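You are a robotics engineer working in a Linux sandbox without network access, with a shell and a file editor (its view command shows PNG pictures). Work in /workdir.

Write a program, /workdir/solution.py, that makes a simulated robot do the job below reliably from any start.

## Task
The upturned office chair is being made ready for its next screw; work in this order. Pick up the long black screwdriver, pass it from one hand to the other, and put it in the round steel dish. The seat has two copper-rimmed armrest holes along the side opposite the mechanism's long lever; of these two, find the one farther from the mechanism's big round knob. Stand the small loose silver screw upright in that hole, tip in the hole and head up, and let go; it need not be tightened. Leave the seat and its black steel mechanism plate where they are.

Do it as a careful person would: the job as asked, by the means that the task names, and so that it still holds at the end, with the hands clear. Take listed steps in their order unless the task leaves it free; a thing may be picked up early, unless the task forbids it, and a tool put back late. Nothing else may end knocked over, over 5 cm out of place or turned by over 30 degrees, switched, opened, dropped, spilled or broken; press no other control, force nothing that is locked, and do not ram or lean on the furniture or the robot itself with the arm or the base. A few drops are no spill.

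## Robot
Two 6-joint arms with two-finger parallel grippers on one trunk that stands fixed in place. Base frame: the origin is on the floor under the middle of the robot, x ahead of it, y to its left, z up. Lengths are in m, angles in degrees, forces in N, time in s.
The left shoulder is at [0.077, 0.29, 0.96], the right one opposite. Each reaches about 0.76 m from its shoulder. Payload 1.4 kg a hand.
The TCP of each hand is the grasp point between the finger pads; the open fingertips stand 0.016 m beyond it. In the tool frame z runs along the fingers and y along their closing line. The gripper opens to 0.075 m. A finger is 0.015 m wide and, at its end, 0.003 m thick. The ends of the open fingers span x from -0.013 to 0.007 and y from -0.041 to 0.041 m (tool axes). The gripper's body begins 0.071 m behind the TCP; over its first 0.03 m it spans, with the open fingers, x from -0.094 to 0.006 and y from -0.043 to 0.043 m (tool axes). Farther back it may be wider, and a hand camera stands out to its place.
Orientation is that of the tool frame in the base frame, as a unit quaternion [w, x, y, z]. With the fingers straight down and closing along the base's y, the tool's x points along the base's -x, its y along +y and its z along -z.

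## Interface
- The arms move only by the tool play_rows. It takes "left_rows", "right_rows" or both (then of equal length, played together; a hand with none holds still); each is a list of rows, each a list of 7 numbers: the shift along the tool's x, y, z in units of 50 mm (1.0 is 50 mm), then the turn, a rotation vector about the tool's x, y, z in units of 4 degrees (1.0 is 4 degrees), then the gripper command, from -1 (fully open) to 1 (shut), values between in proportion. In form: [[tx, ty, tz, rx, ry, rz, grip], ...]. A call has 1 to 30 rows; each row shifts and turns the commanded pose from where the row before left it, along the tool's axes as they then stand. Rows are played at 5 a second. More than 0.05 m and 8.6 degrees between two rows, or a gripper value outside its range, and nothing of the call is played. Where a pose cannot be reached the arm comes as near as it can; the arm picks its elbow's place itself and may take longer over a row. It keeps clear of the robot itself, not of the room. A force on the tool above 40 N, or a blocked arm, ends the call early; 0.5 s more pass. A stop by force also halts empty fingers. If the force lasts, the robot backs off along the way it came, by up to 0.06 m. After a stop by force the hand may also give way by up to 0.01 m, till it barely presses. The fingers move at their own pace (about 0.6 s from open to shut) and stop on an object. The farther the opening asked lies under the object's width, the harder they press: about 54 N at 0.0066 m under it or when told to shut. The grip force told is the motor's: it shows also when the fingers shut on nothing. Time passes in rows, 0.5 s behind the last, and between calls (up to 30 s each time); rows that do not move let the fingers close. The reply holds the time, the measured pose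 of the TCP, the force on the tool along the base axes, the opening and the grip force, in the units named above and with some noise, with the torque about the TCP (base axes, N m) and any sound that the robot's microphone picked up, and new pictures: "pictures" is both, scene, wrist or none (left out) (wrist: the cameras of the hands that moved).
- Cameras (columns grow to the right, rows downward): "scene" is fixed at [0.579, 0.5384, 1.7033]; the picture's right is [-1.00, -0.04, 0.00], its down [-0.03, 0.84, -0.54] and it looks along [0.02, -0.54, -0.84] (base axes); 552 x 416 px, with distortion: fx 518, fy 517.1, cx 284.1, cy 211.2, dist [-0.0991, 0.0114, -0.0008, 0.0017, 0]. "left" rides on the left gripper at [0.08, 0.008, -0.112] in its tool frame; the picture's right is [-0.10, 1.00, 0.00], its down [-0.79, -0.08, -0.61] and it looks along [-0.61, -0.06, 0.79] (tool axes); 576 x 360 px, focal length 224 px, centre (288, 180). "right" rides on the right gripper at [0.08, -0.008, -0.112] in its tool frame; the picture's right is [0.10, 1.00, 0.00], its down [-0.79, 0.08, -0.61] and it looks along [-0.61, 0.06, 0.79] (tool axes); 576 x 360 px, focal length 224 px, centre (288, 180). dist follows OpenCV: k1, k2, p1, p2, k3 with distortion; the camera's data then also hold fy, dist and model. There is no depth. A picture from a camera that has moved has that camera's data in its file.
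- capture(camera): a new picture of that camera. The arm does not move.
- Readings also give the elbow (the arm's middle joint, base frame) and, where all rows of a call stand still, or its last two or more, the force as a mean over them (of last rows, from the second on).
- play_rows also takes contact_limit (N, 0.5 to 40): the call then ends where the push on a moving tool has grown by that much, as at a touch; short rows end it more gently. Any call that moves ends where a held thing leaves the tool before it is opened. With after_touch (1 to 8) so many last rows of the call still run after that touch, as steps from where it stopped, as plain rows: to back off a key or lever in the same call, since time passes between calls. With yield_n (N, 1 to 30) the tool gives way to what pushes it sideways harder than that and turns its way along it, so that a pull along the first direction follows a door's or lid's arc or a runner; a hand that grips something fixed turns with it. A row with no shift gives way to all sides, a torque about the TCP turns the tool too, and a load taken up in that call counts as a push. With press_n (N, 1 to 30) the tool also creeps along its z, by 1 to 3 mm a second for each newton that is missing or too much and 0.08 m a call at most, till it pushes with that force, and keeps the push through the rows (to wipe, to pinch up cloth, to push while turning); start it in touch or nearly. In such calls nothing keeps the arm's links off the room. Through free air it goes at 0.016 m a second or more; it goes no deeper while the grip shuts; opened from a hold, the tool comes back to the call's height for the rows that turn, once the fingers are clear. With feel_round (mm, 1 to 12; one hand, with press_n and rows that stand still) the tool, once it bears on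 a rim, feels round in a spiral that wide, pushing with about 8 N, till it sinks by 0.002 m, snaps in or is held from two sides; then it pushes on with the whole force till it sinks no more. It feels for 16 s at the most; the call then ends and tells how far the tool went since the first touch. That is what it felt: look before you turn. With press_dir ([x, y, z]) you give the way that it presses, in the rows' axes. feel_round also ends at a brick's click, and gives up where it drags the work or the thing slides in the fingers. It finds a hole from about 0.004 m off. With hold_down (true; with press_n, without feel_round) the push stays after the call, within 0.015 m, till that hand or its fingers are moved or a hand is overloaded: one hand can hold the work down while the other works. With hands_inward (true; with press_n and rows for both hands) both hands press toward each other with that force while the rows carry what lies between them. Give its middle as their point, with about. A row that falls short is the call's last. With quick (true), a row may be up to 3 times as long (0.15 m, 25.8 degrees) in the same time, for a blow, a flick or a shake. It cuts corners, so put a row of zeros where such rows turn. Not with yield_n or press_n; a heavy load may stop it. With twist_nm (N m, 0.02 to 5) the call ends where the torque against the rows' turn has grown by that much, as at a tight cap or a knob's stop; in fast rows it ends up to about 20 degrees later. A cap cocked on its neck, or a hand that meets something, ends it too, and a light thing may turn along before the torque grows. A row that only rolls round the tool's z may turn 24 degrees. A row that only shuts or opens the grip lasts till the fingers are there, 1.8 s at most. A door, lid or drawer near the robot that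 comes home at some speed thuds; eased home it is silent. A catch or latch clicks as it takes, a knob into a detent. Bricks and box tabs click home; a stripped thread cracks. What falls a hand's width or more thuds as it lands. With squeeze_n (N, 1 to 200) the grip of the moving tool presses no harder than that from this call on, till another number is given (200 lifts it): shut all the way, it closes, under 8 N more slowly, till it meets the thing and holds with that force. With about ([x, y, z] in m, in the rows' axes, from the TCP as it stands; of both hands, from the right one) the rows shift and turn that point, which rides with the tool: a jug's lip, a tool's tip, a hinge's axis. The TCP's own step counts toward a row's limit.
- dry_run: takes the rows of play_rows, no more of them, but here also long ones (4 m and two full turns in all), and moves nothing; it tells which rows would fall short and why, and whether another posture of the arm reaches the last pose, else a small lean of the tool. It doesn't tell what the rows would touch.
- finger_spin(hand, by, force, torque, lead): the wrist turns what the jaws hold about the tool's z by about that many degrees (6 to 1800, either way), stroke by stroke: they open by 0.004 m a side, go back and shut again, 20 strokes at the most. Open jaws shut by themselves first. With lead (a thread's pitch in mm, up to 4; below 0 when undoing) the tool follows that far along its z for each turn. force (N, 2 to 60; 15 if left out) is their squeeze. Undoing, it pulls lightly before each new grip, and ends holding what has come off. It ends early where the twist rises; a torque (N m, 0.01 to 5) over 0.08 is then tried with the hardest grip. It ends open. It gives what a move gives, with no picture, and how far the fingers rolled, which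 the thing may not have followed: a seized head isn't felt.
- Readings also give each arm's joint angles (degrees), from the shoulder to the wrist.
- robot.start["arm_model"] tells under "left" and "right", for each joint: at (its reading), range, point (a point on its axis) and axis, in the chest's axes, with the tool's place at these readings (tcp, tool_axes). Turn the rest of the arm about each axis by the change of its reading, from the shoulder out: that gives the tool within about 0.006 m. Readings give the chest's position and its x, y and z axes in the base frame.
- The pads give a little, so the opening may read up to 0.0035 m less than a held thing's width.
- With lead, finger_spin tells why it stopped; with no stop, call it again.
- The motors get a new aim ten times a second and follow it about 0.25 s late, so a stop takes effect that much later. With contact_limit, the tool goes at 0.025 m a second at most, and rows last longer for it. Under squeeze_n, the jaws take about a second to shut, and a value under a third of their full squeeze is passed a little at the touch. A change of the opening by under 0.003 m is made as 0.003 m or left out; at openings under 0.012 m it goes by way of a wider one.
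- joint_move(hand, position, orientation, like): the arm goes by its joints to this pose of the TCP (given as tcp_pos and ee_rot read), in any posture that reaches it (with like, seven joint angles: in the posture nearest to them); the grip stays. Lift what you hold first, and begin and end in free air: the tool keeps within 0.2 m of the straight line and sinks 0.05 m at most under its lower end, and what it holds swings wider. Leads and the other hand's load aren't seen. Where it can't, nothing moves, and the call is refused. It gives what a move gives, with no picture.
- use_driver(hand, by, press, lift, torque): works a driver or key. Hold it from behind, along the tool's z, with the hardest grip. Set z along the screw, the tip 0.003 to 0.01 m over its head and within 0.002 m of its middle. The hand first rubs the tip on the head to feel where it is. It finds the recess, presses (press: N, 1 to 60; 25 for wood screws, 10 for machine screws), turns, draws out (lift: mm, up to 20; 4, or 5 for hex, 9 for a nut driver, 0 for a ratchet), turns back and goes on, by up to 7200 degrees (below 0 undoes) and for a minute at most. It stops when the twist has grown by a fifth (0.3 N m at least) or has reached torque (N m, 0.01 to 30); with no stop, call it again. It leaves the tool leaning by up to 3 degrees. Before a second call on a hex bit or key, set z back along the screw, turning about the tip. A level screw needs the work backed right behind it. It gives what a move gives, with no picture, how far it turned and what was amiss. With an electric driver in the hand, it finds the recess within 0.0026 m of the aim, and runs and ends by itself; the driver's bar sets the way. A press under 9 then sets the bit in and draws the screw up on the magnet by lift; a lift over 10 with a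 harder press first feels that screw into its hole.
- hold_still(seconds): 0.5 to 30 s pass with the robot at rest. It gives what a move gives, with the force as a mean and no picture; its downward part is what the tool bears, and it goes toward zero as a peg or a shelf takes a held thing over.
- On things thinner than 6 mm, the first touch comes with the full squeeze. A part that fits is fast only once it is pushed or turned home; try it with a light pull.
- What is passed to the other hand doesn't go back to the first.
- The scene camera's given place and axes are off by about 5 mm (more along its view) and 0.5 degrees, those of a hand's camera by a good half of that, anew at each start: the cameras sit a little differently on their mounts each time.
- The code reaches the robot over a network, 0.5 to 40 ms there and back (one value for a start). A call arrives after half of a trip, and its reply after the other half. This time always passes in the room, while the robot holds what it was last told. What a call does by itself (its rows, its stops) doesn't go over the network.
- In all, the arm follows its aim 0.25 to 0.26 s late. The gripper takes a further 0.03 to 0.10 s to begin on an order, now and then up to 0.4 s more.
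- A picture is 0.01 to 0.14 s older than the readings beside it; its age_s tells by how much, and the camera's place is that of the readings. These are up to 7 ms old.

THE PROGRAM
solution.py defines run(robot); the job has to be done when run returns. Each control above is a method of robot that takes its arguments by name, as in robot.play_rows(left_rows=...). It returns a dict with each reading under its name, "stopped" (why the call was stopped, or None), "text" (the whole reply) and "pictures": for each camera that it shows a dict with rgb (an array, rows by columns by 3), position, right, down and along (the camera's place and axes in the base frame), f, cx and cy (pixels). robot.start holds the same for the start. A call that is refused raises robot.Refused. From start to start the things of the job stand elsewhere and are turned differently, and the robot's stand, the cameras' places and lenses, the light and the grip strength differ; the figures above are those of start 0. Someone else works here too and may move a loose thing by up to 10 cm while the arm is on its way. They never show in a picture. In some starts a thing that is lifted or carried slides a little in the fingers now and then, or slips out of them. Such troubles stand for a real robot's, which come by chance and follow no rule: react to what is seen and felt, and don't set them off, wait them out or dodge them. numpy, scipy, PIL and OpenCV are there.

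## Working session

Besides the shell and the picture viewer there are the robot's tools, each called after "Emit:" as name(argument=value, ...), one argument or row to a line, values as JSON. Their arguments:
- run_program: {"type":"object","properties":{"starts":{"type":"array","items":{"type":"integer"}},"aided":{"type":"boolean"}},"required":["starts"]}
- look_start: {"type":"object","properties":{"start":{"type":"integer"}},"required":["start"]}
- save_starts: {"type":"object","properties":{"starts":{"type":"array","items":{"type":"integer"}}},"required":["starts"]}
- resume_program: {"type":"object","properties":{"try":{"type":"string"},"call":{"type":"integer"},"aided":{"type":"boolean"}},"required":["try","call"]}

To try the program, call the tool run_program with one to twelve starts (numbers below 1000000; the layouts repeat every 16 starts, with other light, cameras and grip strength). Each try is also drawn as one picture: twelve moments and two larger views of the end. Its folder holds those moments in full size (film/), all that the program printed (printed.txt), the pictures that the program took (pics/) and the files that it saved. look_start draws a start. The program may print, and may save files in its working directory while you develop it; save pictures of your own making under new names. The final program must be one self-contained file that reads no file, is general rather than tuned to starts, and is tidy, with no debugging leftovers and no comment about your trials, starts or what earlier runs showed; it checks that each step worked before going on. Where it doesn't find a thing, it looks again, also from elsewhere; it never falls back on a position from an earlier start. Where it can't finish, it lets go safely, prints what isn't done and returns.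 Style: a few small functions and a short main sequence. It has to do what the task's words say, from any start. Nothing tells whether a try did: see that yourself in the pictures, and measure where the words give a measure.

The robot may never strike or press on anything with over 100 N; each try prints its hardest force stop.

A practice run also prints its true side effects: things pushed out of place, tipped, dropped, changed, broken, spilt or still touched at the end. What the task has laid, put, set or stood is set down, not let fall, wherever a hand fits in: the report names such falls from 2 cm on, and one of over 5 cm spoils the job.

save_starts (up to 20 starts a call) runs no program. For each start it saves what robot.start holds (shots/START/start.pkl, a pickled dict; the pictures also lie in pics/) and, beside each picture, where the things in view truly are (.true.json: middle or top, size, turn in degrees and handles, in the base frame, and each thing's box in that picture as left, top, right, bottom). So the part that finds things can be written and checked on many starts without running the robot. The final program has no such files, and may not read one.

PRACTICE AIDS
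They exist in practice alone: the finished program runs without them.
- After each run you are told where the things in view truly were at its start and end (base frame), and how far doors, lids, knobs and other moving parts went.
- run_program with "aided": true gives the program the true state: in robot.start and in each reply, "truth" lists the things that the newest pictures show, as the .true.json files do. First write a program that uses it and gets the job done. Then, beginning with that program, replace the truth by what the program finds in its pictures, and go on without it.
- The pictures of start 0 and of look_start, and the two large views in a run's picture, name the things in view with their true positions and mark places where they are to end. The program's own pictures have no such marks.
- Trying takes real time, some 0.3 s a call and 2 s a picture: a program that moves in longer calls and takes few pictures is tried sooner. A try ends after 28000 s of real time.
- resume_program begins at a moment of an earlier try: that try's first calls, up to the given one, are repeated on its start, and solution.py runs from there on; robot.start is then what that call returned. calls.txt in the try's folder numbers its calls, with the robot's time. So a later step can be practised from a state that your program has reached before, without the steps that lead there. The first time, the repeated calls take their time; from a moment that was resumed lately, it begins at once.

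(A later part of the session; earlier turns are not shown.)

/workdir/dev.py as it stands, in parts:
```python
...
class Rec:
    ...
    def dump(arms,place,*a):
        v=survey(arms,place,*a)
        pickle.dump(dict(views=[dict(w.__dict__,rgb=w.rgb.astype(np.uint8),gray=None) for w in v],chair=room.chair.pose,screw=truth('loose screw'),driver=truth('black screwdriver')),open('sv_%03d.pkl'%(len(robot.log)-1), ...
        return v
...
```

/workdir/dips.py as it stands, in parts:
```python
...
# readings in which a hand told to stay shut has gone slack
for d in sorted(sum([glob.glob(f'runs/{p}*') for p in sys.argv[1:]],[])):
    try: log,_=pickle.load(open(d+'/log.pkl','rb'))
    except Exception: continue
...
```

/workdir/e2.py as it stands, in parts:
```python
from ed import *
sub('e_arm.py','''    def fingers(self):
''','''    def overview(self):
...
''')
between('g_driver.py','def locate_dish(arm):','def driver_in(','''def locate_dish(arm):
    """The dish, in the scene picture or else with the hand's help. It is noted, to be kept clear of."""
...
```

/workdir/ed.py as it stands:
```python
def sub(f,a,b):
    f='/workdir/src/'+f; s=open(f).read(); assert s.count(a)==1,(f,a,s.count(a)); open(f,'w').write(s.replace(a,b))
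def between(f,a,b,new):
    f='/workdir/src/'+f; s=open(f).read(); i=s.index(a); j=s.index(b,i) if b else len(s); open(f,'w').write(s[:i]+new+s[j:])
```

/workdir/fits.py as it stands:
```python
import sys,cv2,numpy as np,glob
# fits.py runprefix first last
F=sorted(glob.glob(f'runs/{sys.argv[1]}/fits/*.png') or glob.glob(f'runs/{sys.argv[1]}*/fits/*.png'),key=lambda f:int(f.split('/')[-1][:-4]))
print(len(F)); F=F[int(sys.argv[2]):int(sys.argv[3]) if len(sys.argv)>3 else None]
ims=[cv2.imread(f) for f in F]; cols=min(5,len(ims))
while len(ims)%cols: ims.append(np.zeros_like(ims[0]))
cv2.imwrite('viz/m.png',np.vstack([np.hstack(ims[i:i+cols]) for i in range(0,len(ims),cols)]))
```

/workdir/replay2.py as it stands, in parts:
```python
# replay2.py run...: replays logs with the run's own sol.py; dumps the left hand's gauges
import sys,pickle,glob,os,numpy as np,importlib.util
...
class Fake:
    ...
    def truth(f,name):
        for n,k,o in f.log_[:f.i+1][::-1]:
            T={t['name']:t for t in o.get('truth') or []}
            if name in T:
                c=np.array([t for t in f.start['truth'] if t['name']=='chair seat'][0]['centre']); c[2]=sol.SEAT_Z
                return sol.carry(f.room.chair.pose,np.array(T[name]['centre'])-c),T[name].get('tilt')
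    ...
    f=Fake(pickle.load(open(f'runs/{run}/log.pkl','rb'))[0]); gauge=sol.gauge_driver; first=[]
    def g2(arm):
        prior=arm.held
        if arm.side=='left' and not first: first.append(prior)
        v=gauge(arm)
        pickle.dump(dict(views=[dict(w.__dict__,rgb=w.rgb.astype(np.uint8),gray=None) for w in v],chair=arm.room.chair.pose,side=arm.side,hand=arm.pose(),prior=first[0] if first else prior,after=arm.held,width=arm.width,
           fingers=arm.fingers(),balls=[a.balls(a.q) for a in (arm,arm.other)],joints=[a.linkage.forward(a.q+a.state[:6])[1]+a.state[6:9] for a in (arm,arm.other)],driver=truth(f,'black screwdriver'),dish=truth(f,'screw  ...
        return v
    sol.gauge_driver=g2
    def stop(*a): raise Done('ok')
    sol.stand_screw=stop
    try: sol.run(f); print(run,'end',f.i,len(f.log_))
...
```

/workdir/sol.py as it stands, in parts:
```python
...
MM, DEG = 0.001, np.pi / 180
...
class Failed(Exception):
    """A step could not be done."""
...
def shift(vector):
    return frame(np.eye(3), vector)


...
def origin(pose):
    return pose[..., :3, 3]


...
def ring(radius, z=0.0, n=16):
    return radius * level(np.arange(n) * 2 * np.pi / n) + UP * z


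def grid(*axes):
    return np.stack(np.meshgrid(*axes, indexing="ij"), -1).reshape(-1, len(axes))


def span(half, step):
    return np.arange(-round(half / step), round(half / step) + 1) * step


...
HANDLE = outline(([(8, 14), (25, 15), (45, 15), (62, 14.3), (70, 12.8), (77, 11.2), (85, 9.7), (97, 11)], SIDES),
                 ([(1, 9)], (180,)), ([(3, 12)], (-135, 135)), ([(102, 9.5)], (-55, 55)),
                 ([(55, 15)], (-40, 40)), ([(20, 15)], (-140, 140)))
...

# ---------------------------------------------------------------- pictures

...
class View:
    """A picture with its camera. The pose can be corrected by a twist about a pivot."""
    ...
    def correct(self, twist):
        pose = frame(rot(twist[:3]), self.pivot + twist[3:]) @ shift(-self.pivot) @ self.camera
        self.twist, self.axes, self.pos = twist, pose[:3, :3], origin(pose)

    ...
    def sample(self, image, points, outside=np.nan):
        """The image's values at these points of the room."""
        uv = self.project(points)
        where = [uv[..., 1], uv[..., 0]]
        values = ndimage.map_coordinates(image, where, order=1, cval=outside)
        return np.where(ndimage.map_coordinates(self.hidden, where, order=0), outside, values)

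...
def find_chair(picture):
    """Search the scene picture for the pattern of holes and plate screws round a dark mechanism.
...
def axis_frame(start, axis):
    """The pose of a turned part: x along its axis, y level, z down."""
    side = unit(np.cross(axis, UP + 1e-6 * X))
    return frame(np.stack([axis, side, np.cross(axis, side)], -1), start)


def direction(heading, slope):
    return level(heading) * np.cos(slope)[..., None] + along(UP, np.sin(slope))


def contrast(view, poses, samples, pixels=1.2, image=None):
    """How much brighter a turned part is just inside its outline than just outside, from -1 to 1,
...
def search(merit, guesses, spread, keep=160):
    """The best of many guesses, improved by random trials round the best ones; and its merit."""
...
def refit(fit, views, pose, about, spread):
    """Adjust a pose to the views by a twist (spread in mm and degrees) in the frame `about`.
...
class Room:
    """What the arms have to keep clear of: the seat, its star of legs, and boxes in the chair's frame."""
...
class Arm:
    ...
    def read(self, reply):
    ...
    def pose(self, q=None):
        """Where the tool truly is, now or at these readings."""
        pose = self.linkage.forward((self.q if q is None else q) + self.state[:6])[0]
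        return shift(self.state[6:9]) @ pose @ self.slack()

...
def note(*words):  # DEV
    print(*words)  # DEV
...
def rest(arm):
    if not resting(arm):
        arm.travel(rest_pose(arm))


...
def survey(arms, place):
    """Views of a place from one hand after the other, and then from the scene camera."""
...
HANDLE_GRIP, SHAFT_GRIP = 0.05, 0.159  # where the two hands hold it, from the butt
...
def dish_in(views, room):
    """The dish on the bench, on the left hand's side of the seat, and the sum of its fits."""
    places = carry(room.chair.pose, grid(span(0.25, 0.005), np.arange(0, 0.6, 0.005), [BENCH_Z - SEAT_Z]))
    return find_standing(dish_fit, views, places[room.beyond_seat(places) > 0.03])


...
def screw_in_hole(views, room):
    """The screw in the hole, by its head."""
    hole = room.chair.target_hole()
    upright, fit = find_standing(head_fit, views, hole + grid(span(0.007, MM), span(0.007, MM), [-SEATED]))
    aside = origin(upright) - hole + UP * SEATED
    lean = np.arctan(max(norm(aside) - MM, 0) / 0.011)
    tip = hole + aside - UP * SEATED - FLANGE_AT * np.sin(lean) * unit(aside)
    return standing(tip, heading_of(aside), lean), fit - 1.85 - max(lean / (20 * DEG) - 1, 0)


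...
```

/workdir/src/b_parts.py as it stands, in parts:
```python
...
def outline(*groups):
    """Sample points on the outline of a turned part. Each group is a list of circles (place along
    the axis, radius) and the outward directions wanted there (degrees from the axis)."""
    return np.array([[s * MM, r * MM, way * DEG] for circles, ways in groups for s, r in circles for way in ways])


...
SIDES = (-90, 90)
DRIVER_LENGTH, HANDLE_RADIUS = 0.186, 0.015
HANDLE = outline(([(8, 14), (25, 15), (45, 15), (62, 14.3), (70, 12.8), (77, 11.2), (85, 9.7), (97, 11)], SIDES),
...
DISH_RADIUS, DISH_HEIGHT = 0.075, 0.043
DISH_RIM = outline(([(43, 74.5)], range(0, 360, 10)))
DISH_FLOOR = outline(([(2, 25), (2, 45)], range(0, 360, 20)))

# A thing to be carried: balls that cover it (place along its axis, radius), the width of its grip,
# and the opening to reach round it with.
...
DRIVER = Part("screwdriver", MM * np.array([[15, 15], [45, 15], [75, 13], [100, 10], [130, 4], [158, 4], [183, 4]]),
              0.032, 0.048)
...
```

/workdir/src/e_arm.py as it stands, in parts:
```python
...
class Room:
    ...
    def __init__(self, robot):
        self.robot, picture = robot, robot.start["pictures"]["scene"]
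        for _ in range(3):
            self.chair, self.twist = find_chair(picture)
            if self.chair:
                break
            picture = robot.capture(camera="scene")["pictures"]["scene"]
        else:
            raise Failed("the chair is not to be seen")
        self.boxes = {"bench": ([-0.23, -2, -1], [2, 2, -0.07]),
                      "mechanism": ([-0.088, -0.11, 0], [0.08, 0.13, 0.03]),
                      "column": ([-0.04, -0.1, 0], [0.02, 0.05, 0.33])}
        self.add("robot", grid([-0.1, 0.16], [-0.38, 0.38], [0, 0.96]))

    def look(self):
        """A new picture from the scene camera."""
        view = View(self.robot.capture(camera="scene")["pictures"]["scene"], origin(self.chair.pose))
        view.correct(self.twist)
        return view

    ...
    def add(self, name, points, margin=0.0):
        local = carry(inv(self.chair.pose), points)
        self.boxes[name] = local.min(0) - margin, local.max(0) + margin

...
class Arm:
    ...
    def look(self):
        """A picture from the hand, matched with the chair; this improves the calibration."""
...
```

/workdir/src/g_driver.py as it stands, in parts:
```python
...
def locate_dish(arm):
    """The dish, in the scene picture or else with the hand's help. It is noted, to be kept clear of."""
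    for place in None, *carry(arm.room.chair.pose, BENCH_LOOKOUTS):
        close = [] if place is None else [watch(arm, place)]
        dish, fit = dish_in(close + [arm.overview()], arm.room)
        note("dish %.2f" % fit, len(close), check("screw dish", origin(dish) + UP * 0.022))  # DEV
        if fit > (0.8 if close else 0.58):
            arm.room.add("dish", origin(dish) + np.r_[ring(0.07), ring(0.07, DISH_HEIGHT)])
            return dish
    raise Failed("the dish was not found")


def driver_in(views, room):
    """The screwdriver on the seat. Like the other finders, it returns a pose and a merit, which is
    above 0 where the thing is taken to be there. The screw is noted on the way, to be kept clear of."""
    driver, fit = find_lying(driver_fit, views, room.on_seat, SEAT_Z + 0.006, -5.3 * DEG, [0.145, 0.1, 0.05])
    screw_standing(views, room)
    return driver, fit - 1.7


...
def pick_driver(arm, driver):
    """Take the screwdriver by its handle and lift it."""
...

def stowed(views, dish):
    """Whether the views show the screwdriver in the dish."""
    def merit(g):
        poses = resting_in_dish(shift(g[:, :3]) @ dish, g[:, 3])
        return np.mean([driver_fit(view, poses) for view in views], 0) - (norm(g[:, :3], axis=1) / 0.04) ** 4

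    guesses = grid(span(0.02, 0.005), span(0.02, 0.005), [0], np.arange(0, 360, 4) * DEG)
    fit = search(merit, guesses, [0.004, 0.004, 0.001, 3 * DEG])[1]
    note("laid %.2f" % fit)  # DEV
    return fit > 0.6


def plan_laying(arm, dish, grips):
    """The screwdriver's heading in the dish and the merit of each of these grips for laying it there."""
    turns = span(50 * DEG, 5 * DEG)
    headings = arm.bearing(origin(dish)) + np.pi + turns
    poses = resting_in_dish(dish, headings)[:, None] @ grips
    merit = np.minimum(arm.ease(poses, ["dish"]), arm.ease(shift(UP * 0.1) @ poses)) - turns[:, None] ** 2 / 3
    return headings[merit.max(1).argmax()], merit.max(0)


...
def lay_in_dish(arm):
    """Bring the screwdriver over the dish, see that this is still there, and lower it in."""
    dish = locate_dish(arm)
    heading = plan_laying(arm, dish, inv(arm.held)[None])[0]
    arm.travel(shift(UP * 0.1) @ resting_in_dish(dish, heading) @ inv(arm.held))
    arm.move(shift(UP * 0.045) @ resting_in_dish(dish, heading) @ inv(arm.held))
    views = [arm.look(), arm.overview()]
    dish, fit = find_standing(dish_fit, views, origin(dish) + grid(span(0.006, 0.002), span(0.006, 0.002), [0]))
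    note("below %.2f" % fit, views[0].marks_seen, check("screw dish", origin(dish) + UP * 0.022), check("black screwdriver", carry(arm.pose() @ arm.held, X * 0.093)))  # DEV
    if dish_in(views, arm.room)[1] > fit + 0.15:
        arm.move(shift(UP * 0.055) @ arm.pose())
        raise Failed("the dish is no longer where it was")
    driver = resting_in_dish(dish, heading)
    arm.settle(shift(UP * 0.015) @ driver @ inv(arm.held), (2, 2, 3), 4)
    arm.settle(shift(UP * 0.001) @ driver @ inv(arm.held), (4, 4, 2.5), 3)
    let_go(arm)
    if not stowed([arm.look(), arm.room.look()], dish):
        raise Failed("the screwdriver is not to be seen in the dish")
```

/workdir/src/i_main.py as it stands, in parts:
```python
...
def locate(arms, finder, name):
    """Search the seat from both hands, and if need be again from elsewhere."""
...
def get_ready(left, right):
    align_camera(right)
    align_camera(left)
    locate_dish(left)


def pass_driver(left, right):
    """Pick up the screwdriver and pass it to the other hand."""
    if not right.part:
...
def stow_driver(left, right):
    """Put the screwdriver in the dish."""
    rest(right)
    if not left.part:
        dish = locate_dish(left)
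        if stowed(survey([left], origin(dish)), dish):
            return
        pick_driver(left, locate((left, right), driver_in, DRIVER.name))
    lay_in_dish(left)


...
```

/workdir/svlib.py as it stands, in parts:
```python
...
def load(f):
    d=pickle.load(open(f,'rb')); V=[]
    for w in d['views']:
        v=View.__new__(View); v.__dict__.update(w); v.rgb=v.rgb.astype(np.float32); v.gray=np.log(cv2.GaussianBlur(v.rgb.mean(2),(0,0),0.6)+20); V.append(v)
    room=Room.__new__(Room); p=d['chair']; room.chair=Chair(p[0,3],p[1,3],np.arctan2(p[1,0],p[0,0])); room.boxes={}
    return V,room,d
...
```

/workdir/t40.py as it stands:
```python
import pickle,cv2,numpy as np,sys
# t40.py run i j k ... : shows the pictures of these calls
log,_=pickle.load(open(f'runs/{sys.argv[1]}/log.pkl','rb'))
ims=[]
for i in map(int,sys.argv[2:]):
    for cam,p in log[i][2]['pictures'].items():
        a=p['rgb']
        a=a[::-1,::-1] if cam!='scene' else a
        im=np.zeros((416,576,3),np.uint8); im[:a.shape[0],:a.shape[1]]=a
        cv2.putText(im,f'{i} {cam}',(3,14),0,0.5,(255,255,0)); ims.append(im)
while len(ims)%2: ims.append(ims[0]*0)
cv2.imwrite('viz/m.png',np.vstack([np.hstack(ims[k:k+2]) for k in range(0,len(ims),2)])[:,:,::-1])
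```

```bash
cd /workdir; cat > t45.py <<'E'
# in-dish check on scene pictures of the logs
from svlib import *
import sys
def handle_fit(view, poses):
    return -contrast(view, poses, HANDLE, 1.5).mean(-1)
def lying_in(view, dish, fit):
    def poses(g):
        return axis_frame(origin(dish) + g[:, :3], direction(g[:, 3], g[:, 4])) @ shift(-HANDLE_GRIP * X)
    def merit(g):
        return fit(view, poses(g)) * (norm(g[:, :2], axis=1) < 0.05)
    guesses = grid(span(0.048, 0.004), span(0.048, 0.004), [0.036], np.arange(0, 360, 10) * DEG, [9 * DEG])
    return search(merit, guesses, [0.003, 0.003, 0.001, 4 * DEG, DEG])[1]
for d in sorted(sum([glob.glob(f'runs/{p}*') for p in sys.argv[1:]],[])):
    log,_=pickle.load(open(d+'/log.pkl','rb'))
    chair,twist=find_chair(log[0][2]['pictures']['scene']); room=Room.__new__(Room); room.chair=chair
    S=[o for n,k,o in log if n=='capture']; o=d[5:]
    for s in S[0],S[-1]:
        v=View(s['pictures']['scene'],origin(chair.pose)); v.correct(twist)
        dish,f=dish_in([v],room)
        o+=' | dish %.2f handle %.2f driver %.2f'%(f,lying_in(v,dish,handle_fit),lying_in(v,dish,driver_fit))
    print(o,flush=True)
E
export OMP_NUM_THREADS=1; (python3 t45.py 034 035 > o1.txt &); python3 t45.py 037 038; sleep 5; cat o1.txt
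```

```text
037_start184 | dish 0.83 handle 0.69 driver 0.57 | dish 0.62 handle 0.83 driver 0.86
037_start186 | dish 0.73 handle 0.53 driver 0.56 | dish 0.67 handle 0.90 driver 0.85
037_start187 | dish 0.74 handle 0.65 driver 0.58 | dish 0.59 handle 0.85 driver 0.84
037_start188 | dish 0.82 handle 0.62 driver 0.54 | dish 0.70 handle 0.94 driver 0.73
037_start189 | dish 0.68 handle 0.70 driver 0.52 | dish 0.50 handle 0.63 driver 0.56
037_start190 | dish 0.77 handle 0.65 driver 0.54 | dish 0.60 handle 0.91 driver 0.81
037_start191 | dish 0.81 handle 0.69 driver 0.47 | dish 0.65 handle 0.88 driver 0.67
037_start197 | dish 0.83 handle 0.76 driver 0.49 | dish 0.59 handle 0.90 driver 0.77
037_start202 | dish 0.89 handle 0.67 driver 0.46 | dish 0.75 handle 0.95 driver 0.68
037_start207 | dish 0.67 handle 0.67 driver 0.55 | dish 0.50 handle 0.50 driver 0.67
037_start213 | dish 0.82 handle 0.53 driver 0.59 | dish 0.70 handle 0.88 driver 0.97
037_start218 | dish 0.82 handle 0.66 driver 0.58 | dish 0.67 handle 0.80 driver 0.89
038_start189 | dish 0.68 handle 0.70 driver 0.51 | dish 0.69 handle 0.79 driver 0.74
038_start207 | dish 0.67 handle 0.67 driver 0.55 | dish 0.58 handle 0.90 driver 0.88
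038_start221 | dish 0.76 handle 0.72 driver 0.64 | dish 0.56 handle 0.86 driver 0.89
038_start222 | dish 0.79 handle 0.73 driver 0.48 | dish 0.62 handle 0.96 driver 0.83
038_start223 | dish 0.80 handle 0.76 driver 0.54 | dish 0.57 handle 0.88 driver 0.85
038_start225 | dish 0.57 handle 0.80 driver 0.53 | dish 0.55 handle 0.87 driver 0.57
034_start154 | dish 0.72 handle 0.61 driver 0.54 | dish 0.63 handle 0.93 driver 0.88
034_start156 | dish 0.83 handle 0.77 driver 0.48 | dish 0.67 handle 0.94 driver 0.81
034_start166 | dish 0.82 handle 0.64 driver 0.58 | dish 0.72 handle 0.88 driver 0.86
034_start167 | dish 0.77 handle 0.58 driver 0.57 | dish 0.65 handle 0.80 driver 0.76
034_start168 | dish 0.82 handle 0.68 driver 0.52 | dish 0.76 handle 0.92 driver 0.82
034_start170 | dish 0.90 handle 0.64 driver 0.52 | dish 0.76 handle 0.91 driver 0.79
034_start171 | dish 0.76 handle 0.61 driver 0.46 | dish 0.65 handle 0.98 driver 0.84
035_start172 | dish 0.75 handle 0.67 driver 0.43 | dish 0.67 handle 0.90 driver 0.79
035_start173 | dish 0.79 handle 0.64 driver 0.49 | dish 0.65 handle 0.98 driver 0.77
035_start174 | dish 0.75 handle 0.74 driver 0.55 | dish 0.55 handle 0.44 driver 0.48
035_start175 | dish 0.74 handle 0.64 driver 0.43 | dish 0.56 handle 0.87 driver 0.69
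035_start176 | dish 0.82 handle 0.58 driver 0.46 | dish 0.65 handle 0.89 driver 0.84
035_start177 | dish 0.77 handle 0.53 driver 0.50 | dish 0.68 handle 0.98 driver 0.70
035_start178 | dish 0.81 handle 0.64 driver 0.44 | dish 0.59 handle 0.96 driver 0.70
035_start179 | dish 0.81 handle 0.70 driver 0.62 | dish 0.65 handle 0.81 driver 0.93
035_start180 | dish 0.76 handle 0.53 driver 0.57 | dish 0.69 handle 0.80 driver 0.86
035_start181 | dish 0.71 handle 0.62 driver 0.53 | dish 0.70 handle 0.63 driver 0.55
035_start182 | dish 0.77 handle 0.53 driver 0.51 | dish 0.72 handle 0.97 driver 0.81
035_start183 | dish 0.85 handle 0.77 driver 0.45 | dish 0.69 handle 0.97 driver 0.82
```

```bash
cd /workdir; cat > t46.py <<'E'
# in-dish check by darkening
from svlib import *
import sys
disc=np.concatenate([ring(r,0.036,int(r/0.0005)+1) for r in np.arange(0.002,0.06,0.003)])
for d in sorted(sum([glob.glob(f'runs/{p}*') for p in sys.argv[1:]],[])):
    log,_=pickle.load(open(d+'/log.pkl','rb'))
    chair,twist=find_chair(log[0][2]['pictures']['scene']); room=Room.__new__(Room); room.chair=chair
    S=[o for n,k,o in log if n=='capture']; o=d[5:]; ref=None
    for s in S[:10]:
        v=View(s['pictures']['scene'],origin(chair.pose)); v.correct(twist)
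        if ref is None: dish,f=dish_in([v],room); ref=v.sample(v.gray,origin(dish)+disc); continue
        T={t['name']:t for t in s.get('truth') or []}
        inside='black screwdriver' in T and T['black screwdriver']['centre'][2]<0.8
        now=v.sample(v.gray,origin(dish)+disc); off=v.sample(v.gray,origin(dish)+disc+[0.004,-0.003,0])
        o+=' | %s %.2f/%.2f'%('IN' if inside else '--',np.mean(ref-now>0.3),np.mean(ref-off>0.3))
    print(o,flush=True)
E
export OMP_NUM_THREADS=1; (python3 t46.py 034 035 > o1.txt &); python3 t46.py 037 038; sleep 5; cat o1.txt
```

```text
037_start184 | -- 0.00/0.03 | -- 0.00/0.03 | -- 0.00/0.03 | -- 0.42/0.47 | -- 0.42/0.47 | -- 0.26/0.27 | IN 0.49/0.54 | IN 0.49/0.53 | IN 0.49/0.53
037_start186 | -- 0.00/0.02 | -- 0.00/0.02 | -- 0.00/0.02 | -- 0.00/0.04 | -- 0.00/0.04 | -- 0.16/0.19 | IN 0.50/0.51 | IN 0.50/0.51 | IN 0.50/0.51
037_start187 | -- 0.00/0.04 | -- 0.00/0.04 | -- 0.00/0.04 | -- 0.11/0.13 | -- 0.10/0.13 | -- 0.34/0.37 | IN 0.56/0.60 | IN 0.56/0.59 | IN 0.56/0.59
037_start188 | -- 0.00/0.03 | -- 0.00/0.03 | -- 0.00/0.03 | -- 0.12/0.15 | -- 0.12/0.16 | -- 0.26/0.29 | IN 0.55/0.58 | IN 0.54/0.57 | IN 0.55/0.57
037_start189 | -- 0.00/0.02 | -- 0.00/0.02 | -- 0.00/0.02 | -- 0.00/0.03 | -- 0.00/0.03 | -- 0.37/0.39 | -- 0.18/0.21 | -- 0.18/0.21 | -- 0.07/0.10
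037_start190 | -- 0.00/0.01 | -- 0.00/0.01 | -- 0.00/0.01 | -- 0.00/0.01 | -- 0.00/0.01 | -- 0.42/0.46 | IN 0.47/0.50 | IN 0.46/0.47 | IN 0.46/0.47
037_start191 | -- 0.00/0.02 | -- 0.00/0.02 | -- 0.00/0.01 | -- 0.50/0.47 | -- 0.50/0.47 | -- 0.27/0.29 | IN 0.43/0.45 | IN 0.42/0.43 | IN 0.43/0.44
037_start197 | -- 0.00/0.02 | -- 0.00/0.02 | -- 0.00/0.02 | -- 0.31/0.26 | -- 0.31/0.26 | -- 0.28/0.29 | IN 0.41/0.45 | IN 0.41/0.44 | IN 0.41/0.44
037_start202 | -- 0.00/0.00 | -- 0.00/0.00 | -- 0.00/0.01 | -- 0.41/0.43 | -- 0.41/0.43 | -- 0.35/0.37 | IN 0.45/0.47 | IN 0.43/0.45 | IN 0.44/0.45
037_start207 | -- 0.00/0.02 | -- 0.00/0.03 | -- 0.00/0.02 | -- 0.00/0.03 | -- 0.00/0.03 | -- 0.49/0.51 | -- 0.23/0.30 | -- 0.24/0.30 | -- 0.53/0.56
037_start213 | -- 0.00/0.03 | -- 0.00/0.03 | -- 0.00/0.03 | -- 0.03/0.05 | -- 0.03/0.05 | -- 0.23/0.26 | IN 0.52/0.53 | IN 0.52/0.53 | IN 0.51/0.52
037_start218 | -- 0.00/0.03 | -- 0.00/0.03 | -- 0.00/0.03 | -- 0.39/0.39 | -- 0.39/0.38 | -- 0.25/0.27 | IN 0.57/0.61 | IN 0.56/0.61 | IN 0.56/0.61
038_start189 | -- 0.00/0.02 | -- 0.00/0.02 | -- 0.00/0.02 | -- 0.00/0.02 | -- 0.00/0.02 | -- 0.00/0.03 | -- 0.51/0.52 | IN 0.33/0.36 | IN 0.33/0.36
038_start207 | -- 0.00/0.02 | -- 0.00/0.03 | -- 0.00/0.02 | -- 0.00/0.03 | -- 0.49/0.51 | IN 0.65/0.66 | IN 0.45/0.49 | IN 0.45/0.49
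038_start221 | -- 0.00/0.03 | -- 0.00/0.03 | -- 0.00/0.03 | -- 0.01/0.03 | -- 0.33/0.34 | IN 0.48/0.52 | IN 0.48/0.51 | IN 0.48/0.52
038_start222 | -- 0.00/0.02 | -- 0.00/0.02 | -- 0.00/0.02 | -- 0.00/0.02 | -- 0.40/0.43 | IN 0.49/0.51 | IN 0.45/0.47 | IN 0.45/0.47
038_start223 | -- 0.00/0.03 | -- 0.04/0.10 | -- 0.00/0.03 | -- 0.12/0.18 | -- 0.00/0.03 | -- 0.19/0.19 | -- 0.20/0.22 | IN 0.51/0.56 | IN 0.50/0.55
038_start225 | -- 0.00/0.02 | -- 0.00/0.02 | -- 0.00/0.00 | -- 0.00/0.00 | -- 0.00/0.02 | -- 0.56/0.52 | -- 0.23/0.26 | -- 0.24/0.27 | IN 0.69/0.71
034_start154 | -- 0.00/0.02 | -- 0.00/0.02 | -- 0.00/0.02 | -- 0.24/0.28 | -- 0.24/0.28 | -- 0.20/0.24 | IN 0.51/0.52 | IN 0.51/0.52 | IN 0.51/0.52
034_start156 | -- 0.00/0.02 | -- 0.00/0.02 | -- 0.00/0.02 | -- 0.64/0.65 | -- 0.64/0.65 | -- 0.41/0.45 | IN 0.59/0.58 | IN 0.49/0.51 | IN 0.49/0.51
034_start166 | -- 0.00/0.03 | -- 0.00/0.03 | -- 0.00/0.03 | -- 0.13/0.16 | -- 0.13/0.16 | -- 0.27/0.30 | IN 0.58/0.60 | IN 0.57/0.59 | IN 0.57/0.59
034_start167 | -- 0.00/0.01 | -- 0.00/0.02 | -- 0.00/0.02 | -- 0.00/0.02 | -- 0.19/0.21 | -- 0.19/0.21 | -- 0.27/0.30 | IN 0.49/0.51 | IN 0.49/0.51
034_start168 | -- 0.00/0.00 | -- 0.00/0.00 | -- 0.00/0.01 | -- 0.21/0.21 | -- 0.21/0.21 | -- 0.30/0.31 | IN 0.51/0.51 | IN 0.38/0.39 | IN 0.38/0.39
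034_start170 | -- 0.00/0.01 | -- 0.00/0.01 | -- 0.00/0.01 | -- 0.00/0.01 | -- 0.00/0.01 | -- 0.37/0.37 | -- 0.37/0.37 | -- 0.28/0.32 | IN 0.48/0.51
034_start171 | -- 0.00/0.00 | -- 0.00/0.00 | -- 0.00/0.00 | -- 0.16/0.19 | -- 0.16/0.19 | -- 0.38/0.39 | IN 0.49/0.50 | IN 0.44/0.45 | IN 0.45/0.45
035_start172 | -- 0.00/0.00 | -- 0.00/0.00 | -- 0.00/0.00 | -- 0.08/0.09 | -- 0.08/0.09 | -- 0.29/0.32 | IN 0.48/0.46 | IN 0.44/0.41 | IN 0.44/0.41
035_start173 | -- 0.00/0.01 | -- 0.00/0.01 | -- 0.00/0.01 | -- 0.02/0.02 | -- 0.02/0.02 | -- 0.31/0.32 | IN 0.42/0.43 | IN 0.40/0.41 | IN 0.40/0.41
035_start174 | -- 0.00/0.02 | -- 0.00/0.02 | -- 0.00/0.02 | -- 0.12/0.15 | -- 0.13/0.15 | -- 0.24/0.25 | IN 0.45/0.48 | IN 0.44/0.47 | IN 0.44/0.47
035_start175 | -- 0.00/0.01 | -- 0.00/0.02 | -- 0.00/0.01 | -- 0.44/0.41 | -- 0.44/0.41 | -- 0.30/0.32 | IN 0.41/0.43 | IN 0.41/0.43 | IN 0.42/0.43
035_start176 | -- 0.00/0.02 | -- 0.00/0.02 | -- 0.00/0.02 | -- 0.58/0.61 | -- 0.58/0.61 | -- 0.31/0.33 | IN 0.37/0.40 | IN 0.37/0.40 | IN 0.36/0.40
035_start177 | -- 0.00/0.00 | -- 0.00/0.00 | -- 0.00/0.00 | -- 0.00/0.00 | -- 0.00/0.00 | -- 0.00/0.00 | -- 0.00/0.00 | -- 0.25/0.29 | IN 0.44/0.44
035_start178 | -- 0.00/0.02 | -- 0.03/0.09 | -- 0.00/0.02 | -- 0.00/0.02 | -- 0.00/0.02 | -- 0.37/0.41 | IN 0.53/0.59 | IN 0.52/0.56 | IN 0.52/0.56
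035_start179 | -- 0.00/0.03 | -- 0.26/0.32 | -- 0.00/0.03 | -- 0.25/0.28 | -- 0.25/0.29 | -- 0.19/0.21 | IN 0.55/0.57 | IN 0.55/0.56 | IN 0.55/0.56
035_start180 | -- 0.00/0.02 | -- 0.00/0.02 | -- 0.00/0.02 | -- 0.17/0.19 | -- 0.16/0.19 | -- 0.21/0.23 | IN 0.47/0.49 | IN 0.47/0.48 | IN 0.47/0.48
035_start181 | -- 0.00/0.01 | -- 0.00/0.01 | -- 0.00/0.01 | -- 0.00/0.02 | -- 0.00/0.01 | -- 0.00/0.01 | -- 0.00/0.01
035_start182 | -- 0.00/0.00 | -- 0.00/0.00 | -- 0.00/0.00 | -- 0.09/0.11 | -- 0.09/0.11 | -- 0.25/0.28 | IN 0.47/0.47 | IN 0.46/0.45 | IN 0.46/0.45
035_start183 | -- 0.00/0.00 | -- 0.00/0.01 | -- 0.00/0.01 | -- 0.53/0.51 | -- 0.54/0.52 | -- 0.37/0.37 | IN 0.43/0.46 | IN 0.42/0.45 | IN 0.42/0.45
```

```bash
cd /workdir; cat > e3.py <<'E'
from ed import *
sub('b_parts.py','''DISH_FLOOR = outline(([(2, 25), (2, 45)], range(0, 360, 20)))
''','''DISH_FLOOR = outline(([(2, 25), (2, 45)], range(0, 360, 20)))
DISH_INSIDE = np.concatenate([ring(0.06 * share ** 0.5, 0.036, 30) for share in np.linspace(0.02, 1, 20)])
''')
sub('b_parts.py','DRIVER_LENGTH, HANDLE_RADIUS = 0.186, 0.015','HANDLE_RADIUS = 0.015')
sub('e_arm.py','''        self.add("robot", grid([-0.1, 0.16], [-0.38, 0.38], [0, 0.96]))
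''','''        self.add("robot", grid([-0.1, 0.16], [-0.38, 0.38], [0, 0.96]))
        self.dish = self.empty_dish = None
''')
sub('g_driver.py','''            arm.room.add("dish", origin(dish) + np.r_[ring(0.07), ring(0.07, DISH_HEIGHT)])
            return dish
''','''            arm.room.add("dish", origin(dish) + np.r_[ring(0.07), ring(0.07, DISH_HEIGHT)])
            arm.room.dish = dish
            return dish
''')
between('g_driver.py','def stowed(views, dish):','def plan_laying(','''def dish_shades(arm):
    """How bright it is all over the inside of the dish, with the hand out of the way."""
    rest(arm)
    view = arm.room.look()
    return view.sample(view.gray, origin(arm.room.dish) + DISH_INSIDE)


def stowed(arm):
    """Whether the black screwdriver is in the dish: it darkens a good part of it."""
    darkened = np.mean(arm.room.empty_dish - dish_shades(arm) > 0.3)
    note("laid %.2f" % darkened)  # DEV
    return darkened > 0.2


''')
sub('g_driver.py','''    if not stowed([arm.look(), arm.room.look()], dish):
        raise Failed("the screwdriver is not to be seen in the dish")
''','')
sub('g_driver.py','fit - 1.7\n','fit - 1.85\n')
sub('i_main.py','''    locate_dish(left)


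''','''    locate_dish(left)
    left.room.empty_dish = dish_shades(left)


''')
sub('i_main.py','''        dish = locate_dish(left)
        if stowed(survey([left], origin(dish)), dish):
            return
        pick_driver(left, locate((left, right), driver_in, DRIVER.name))
    lay_in_dish(left)
''','''        if stowed(left):
            return
        pick_driver(left, locate((left, right), driver_in, DRIVER.name))
    lay_in_dish(left)
    if not stowed(left):
        raise Failed("the screwdriver is not to be seen in the dish")
''')
E
PYTHONPATH=/workdir python3 e3.py; python3 build.py; python3 -c "import sol"; cut -c1-220 runs/038_start225/notes.txt | sed -n 12,32p; python3 margins.py 038
```

```text
[28] dish 0.57 0 err [-138.1  115.8    0. ] tilt 1
[31] dish 0.85 1 err [ 0.7 -2.7  0. ] tilt 1
[31] handover [-0.156, 0.109, 0.06] [136.   0. -65.  -0.] [-0.]
[35] gauged 0.35 24 [52.6  0.  -9.4] err [-5.1 -6.5  1.7] tilt 34
[37] for taker 0.42 elbow 67 err [-4.3 -6.   1.8] tilt 34
[40] for taker 0.45 elbow 69 err [-4.6 -6.2  1.8] tilt 34
[45] taker width 0.0057 [-1.6  1.4 -0.5]
[50] dish 0.44 0 err [234.3  33.6   0. ] tilt 1
[53] dish 1.14 1 err [-2.1 -2.2  0. ] tilt 1
[57] below 0.98 8 err [-3.3 -0.9  0. ] tilt 1 err [-2.3 -1.   4. ] tilt 27
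[67] laid 0.68
[74] standing 1.19 err [ 0.2 -0.3  0.3] tilt 0
[74] screw -2.06 1.19 -0.01 [79, 50] err [ 0.2 -0.3  0.3] tilt 0
[74] stands 0 lean 0 [-26.9  20.2   0. ]
[74] plan right merit [-0.28, -0.0] tilt 48
[76] refit 0.97 41 err [-0.6 -0.7  0.3] tilt 0
[78] refit 0.99 33 err [-0.4 -1.   0.3] tilt 0
[83] gripped 0.0117 off [0.6 1.  0.5] elbow 99
[87] held 0.62 [10.1 -0.4 19.6] [-0.  -0.3  0.9]
[89] over 38 err [-0.3 -0.7 -1.2] tilt 1
[91] over 35 err [-0.4  0.1 -0.8] tilt 1
mount         n 12 med  0.95  low 0.93(038:207) 0.93(038:221) 0.93(038:223) 0.93(038:225)
dish          n 29 med  0.69  low 0.44(038:225) 0.57(038:225) 0.57(038:225) 0.66(038:207)
driver        n 28 med -0.06  low -0.30(038:189) -0.24(038:189) -0.17(038:189) -0.15(038:189)
refit_driver  n 16 med  0.59  low 0.52(038:223) 0.56(038:189) 0.56(038:189) 0.57(038:221)
gauged        n  6 med  0.62  low 0.35(038:225) 0.57(038:189) 0.58(038:221) 0.62(038:222)
taker         n 12 med  0.70  low 0.42(038:225) 0.45(038:225) 0.66(038:189) 0.68(038:221)
below         n  6 med  1.00  low 0.64(038:189) 0.96(038:221) 0.98(038:225) 1.00(038:207)
laid          n 11 med  0.58  low 0.57(038:189) 0.57(038:189) 0.57(038:189) 0.57(038:189)
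screw         n 10 med  1.01  low 0.75(038:221) 0.80(038:223) 0.87(038:221) 0.97(038:207)
screwgap      n 10 med  1.14  low 0.67(038:207) 0.80(038:225) 0.93(038:221) 0.97(038:221)
plan          n  5 med -0.01  low -2.13(038:207) -1.74(038:223) -0.01(038:222) -0.00(038:221)
refit_screw   n 10 med  0.97  low 0.89(038:223) 0.94(038:222) 0.95(038:207) 0.95(038:223)
held          n  5 med  0.65  low 0.61(038:207) 0.62(038:225) 0.65(038:221) 0.65(038:222)
-lean         n  5 med -0.80  low -2.00(038:207) -0.90(038:223) -0.80(038:222) -0.60(038:221)
-truelean     n  5 med -0.00  low -0.00(038:207) -0.00(038:221) -0.00(038:222) -0.00(038:223)
-seenlean     n  5 med -0.00  low -0.00(038:207) -0.00(038:221) -0.00(038:222) -0.00(038:223)
```

```bash
cd /workdir; cut -c1-220 runs/038_start225/notes.txt | sed -n 1,12p; python3 t40.py 038_start225 5 28 34 35; cp viz/m.png viz/m2.png; python3 fits.py 038_start225 0 25
```

```text
[2] right mount [-1.5 -3.1 -1.2] [0.95, 0.93]
[4] left mount [-1.6  0.1  1.3] [0.98, 0.96]
[5] dish 0.57 0 err [4.4 1.5 0. ] tilt 1
[8] dish 1.21 1 err [-0.8 -0.8  0. ] tilt 1
[15] standing 1.27 err [ 0.  -0.1  0.3] tilt 0
[15] driver 0.80 [0.84, 0.91, 0.73] err [ 0.9 -0.7 -0.2] tilt 5
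[15] pick spin -30 lean -5 merit -1.09
[17] refit 0.59 err [ 0.4 -0.4 -0.2] tilt 5
[19] refit 0.58 err [ 0.  -0.3 -0.2] tilt 5
[25] gripped 0.0333 off [ 1.4 -0.1 -0.7] elbow 62
[27] in hand [ 52.5   0.  -10.2]
[28] dish 0.57 0 err [-138.1  115.8    0. ] tilt 1
50
```

View /workdir/viz/m2.png

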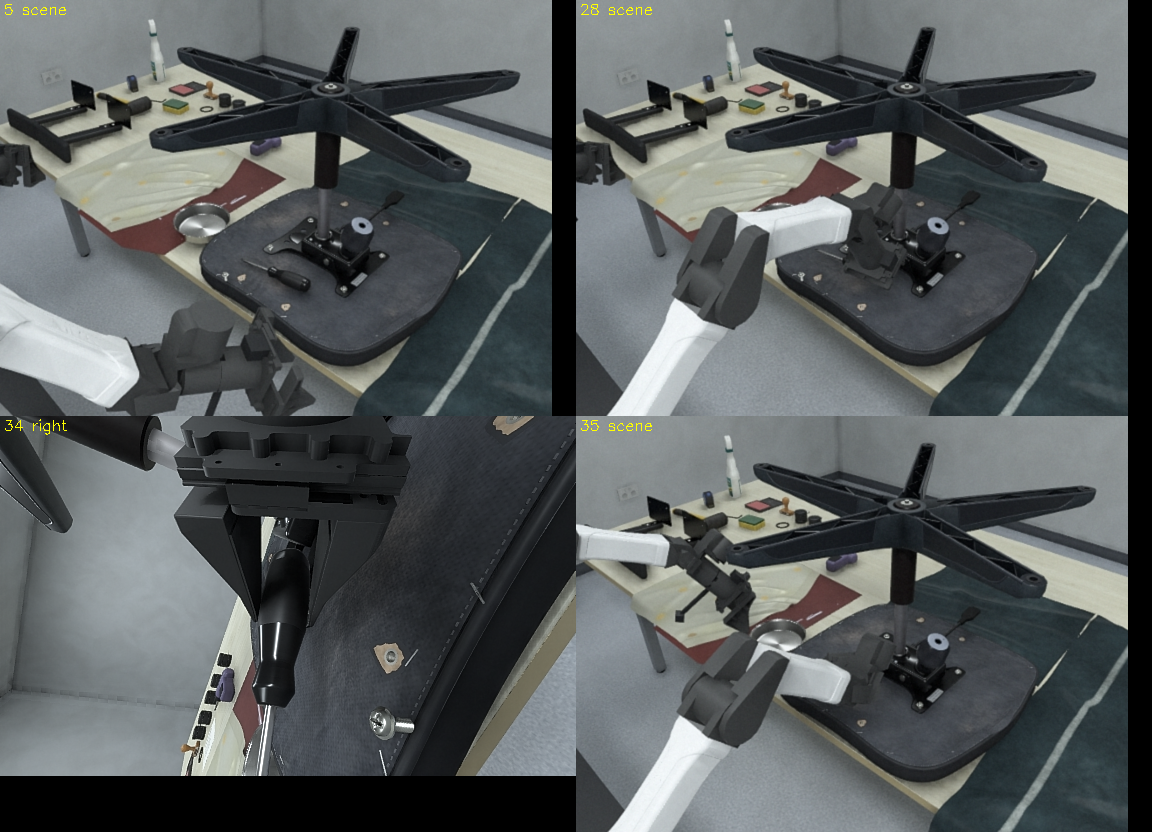

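View /workdir/viz/m.png

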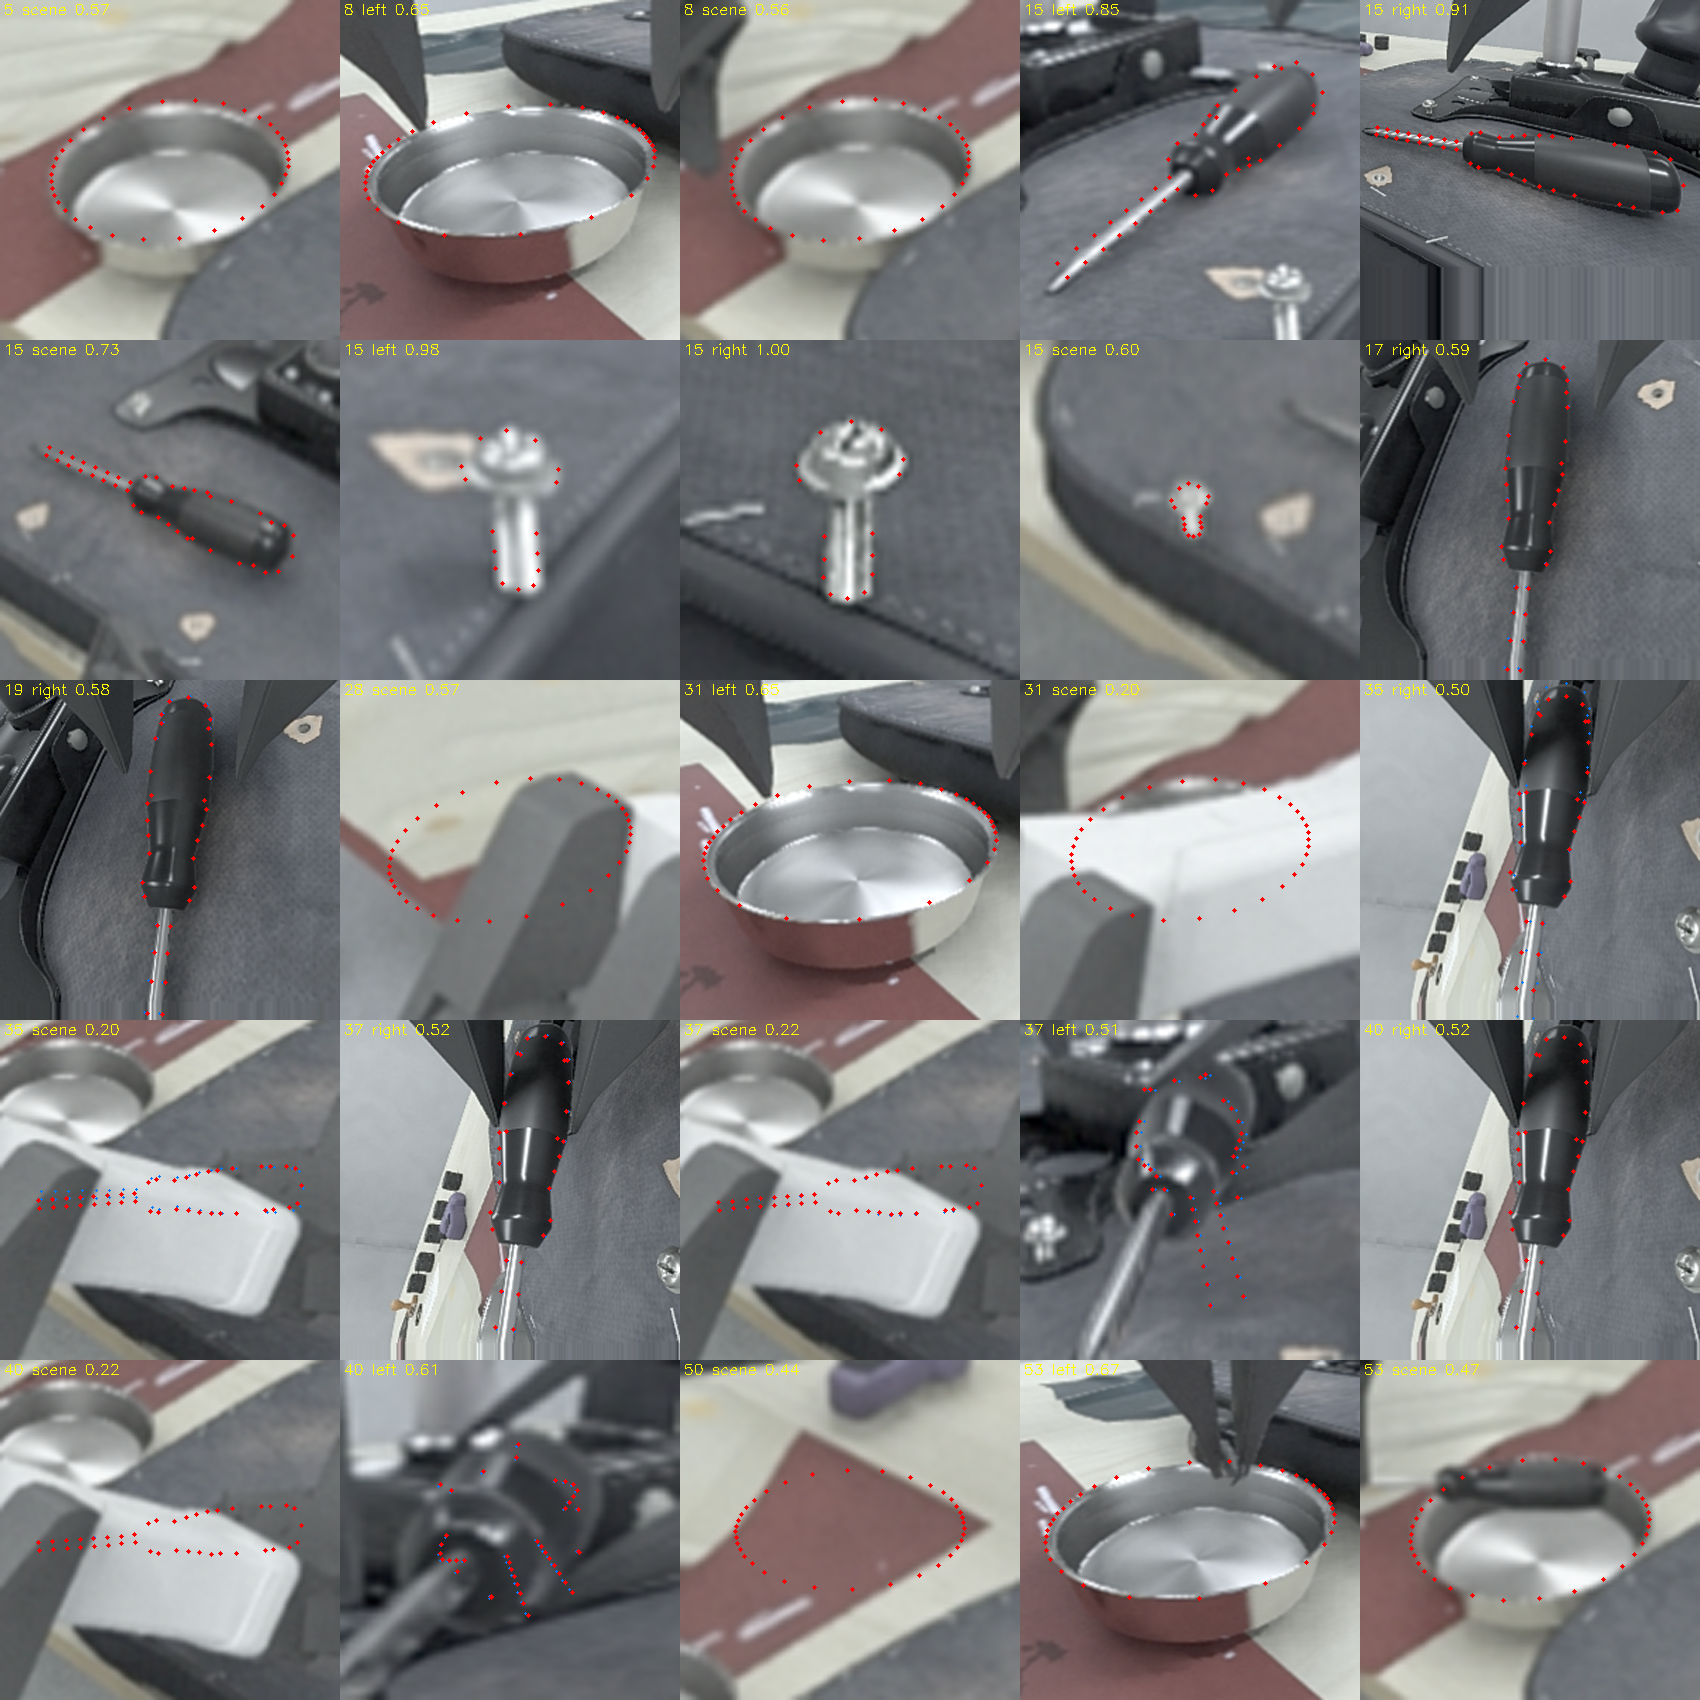

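```bash
cd /workdir; mkdir -p ho; python3 - <<'E'
s=open('replay2.py').read()
i=s.index("    def g2(arm):"); j=s.index("    def stop(")
s=s[:i]+'''    refit=sol.refit; arms=[]; ho=sol.hand_over
    def h2(g,t): arms[:]=[g,t]; return ho(g,t)
    def r2(fit,views,pose,*a):
        r=refit(fit,views,pose,*a)
        if len(views)==3:
            g,t=arms
            pickle.dump(dict(views=[dict(w.__dict__,rgb=w.rgb.astype(np.uint8),gray=None) for w in views],chair=g.room.chair.pose,prior=pose,after=r[0],giver=g.pose(),held=g.held,taker=t.pose(),
               balls=[a.balls(a.q) for a in arms],driver=truth(f,'black screwdriver')),open(f'ho/{run}_{f.i:03d}.pkl','wb'))
        return r
    sol.refit=r2; sol.hand_over=h2
'''+s[j:].replace('sol.stand_screw=stop','sol.stow_driver=stop')
open('replay3.py','w').write(s)
E
export OMP_NUM_THREADS=1; (python3 replay3.py runs/034* runs/037* > gd1.txt 2>&1 &) ; timeout 560 python3 replay3.py runs/035* runs/038* runs/036*161 runs/036*181 | grep -v ' ok'; sleep 20; grep -v ' ok' gd1.txt; ls ho | wc -l
python3 - <<'E'
import pickle,glob,numpy as np
P=[pickle.load(open(f,'rb'))['pictures']['scene']['position'] for f in glob.glob('shots/*/start.pkl')]
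import json
for d in glob.glob('runs/03[0-8]*'):
    F=sorted(glob.glob(d+'/pics/*scene.json'))
    if F: P.append(json.load(open(F[0])).get('position'))
P=np.array([p for p in P if p is not None]); print(len(P),np.histogram(P[:,1],np.arange(-1,1.01,0.2)))
E
```

```text
Stopped because the screwdriver is no longer where it was. Not done: Pick up the screwdriver and pass it to the other hand. None Stand the screw in its hole.
035_start181 end 93 94
76
84 (array([ 0,  1,  0,  0,  2,  6, 22, 39, 13,  1]), array([-1.00000000e+00, -8.00000000e-01, -6.00000000e-01, -4.00000000e-01,
       -2.00000000e-01, -2.22044605e-16,  2.00000000e-01,  4.00000000e-01,
        6.00000000e-01,  8.00000000e-01,  1.00000000e+00]))
```

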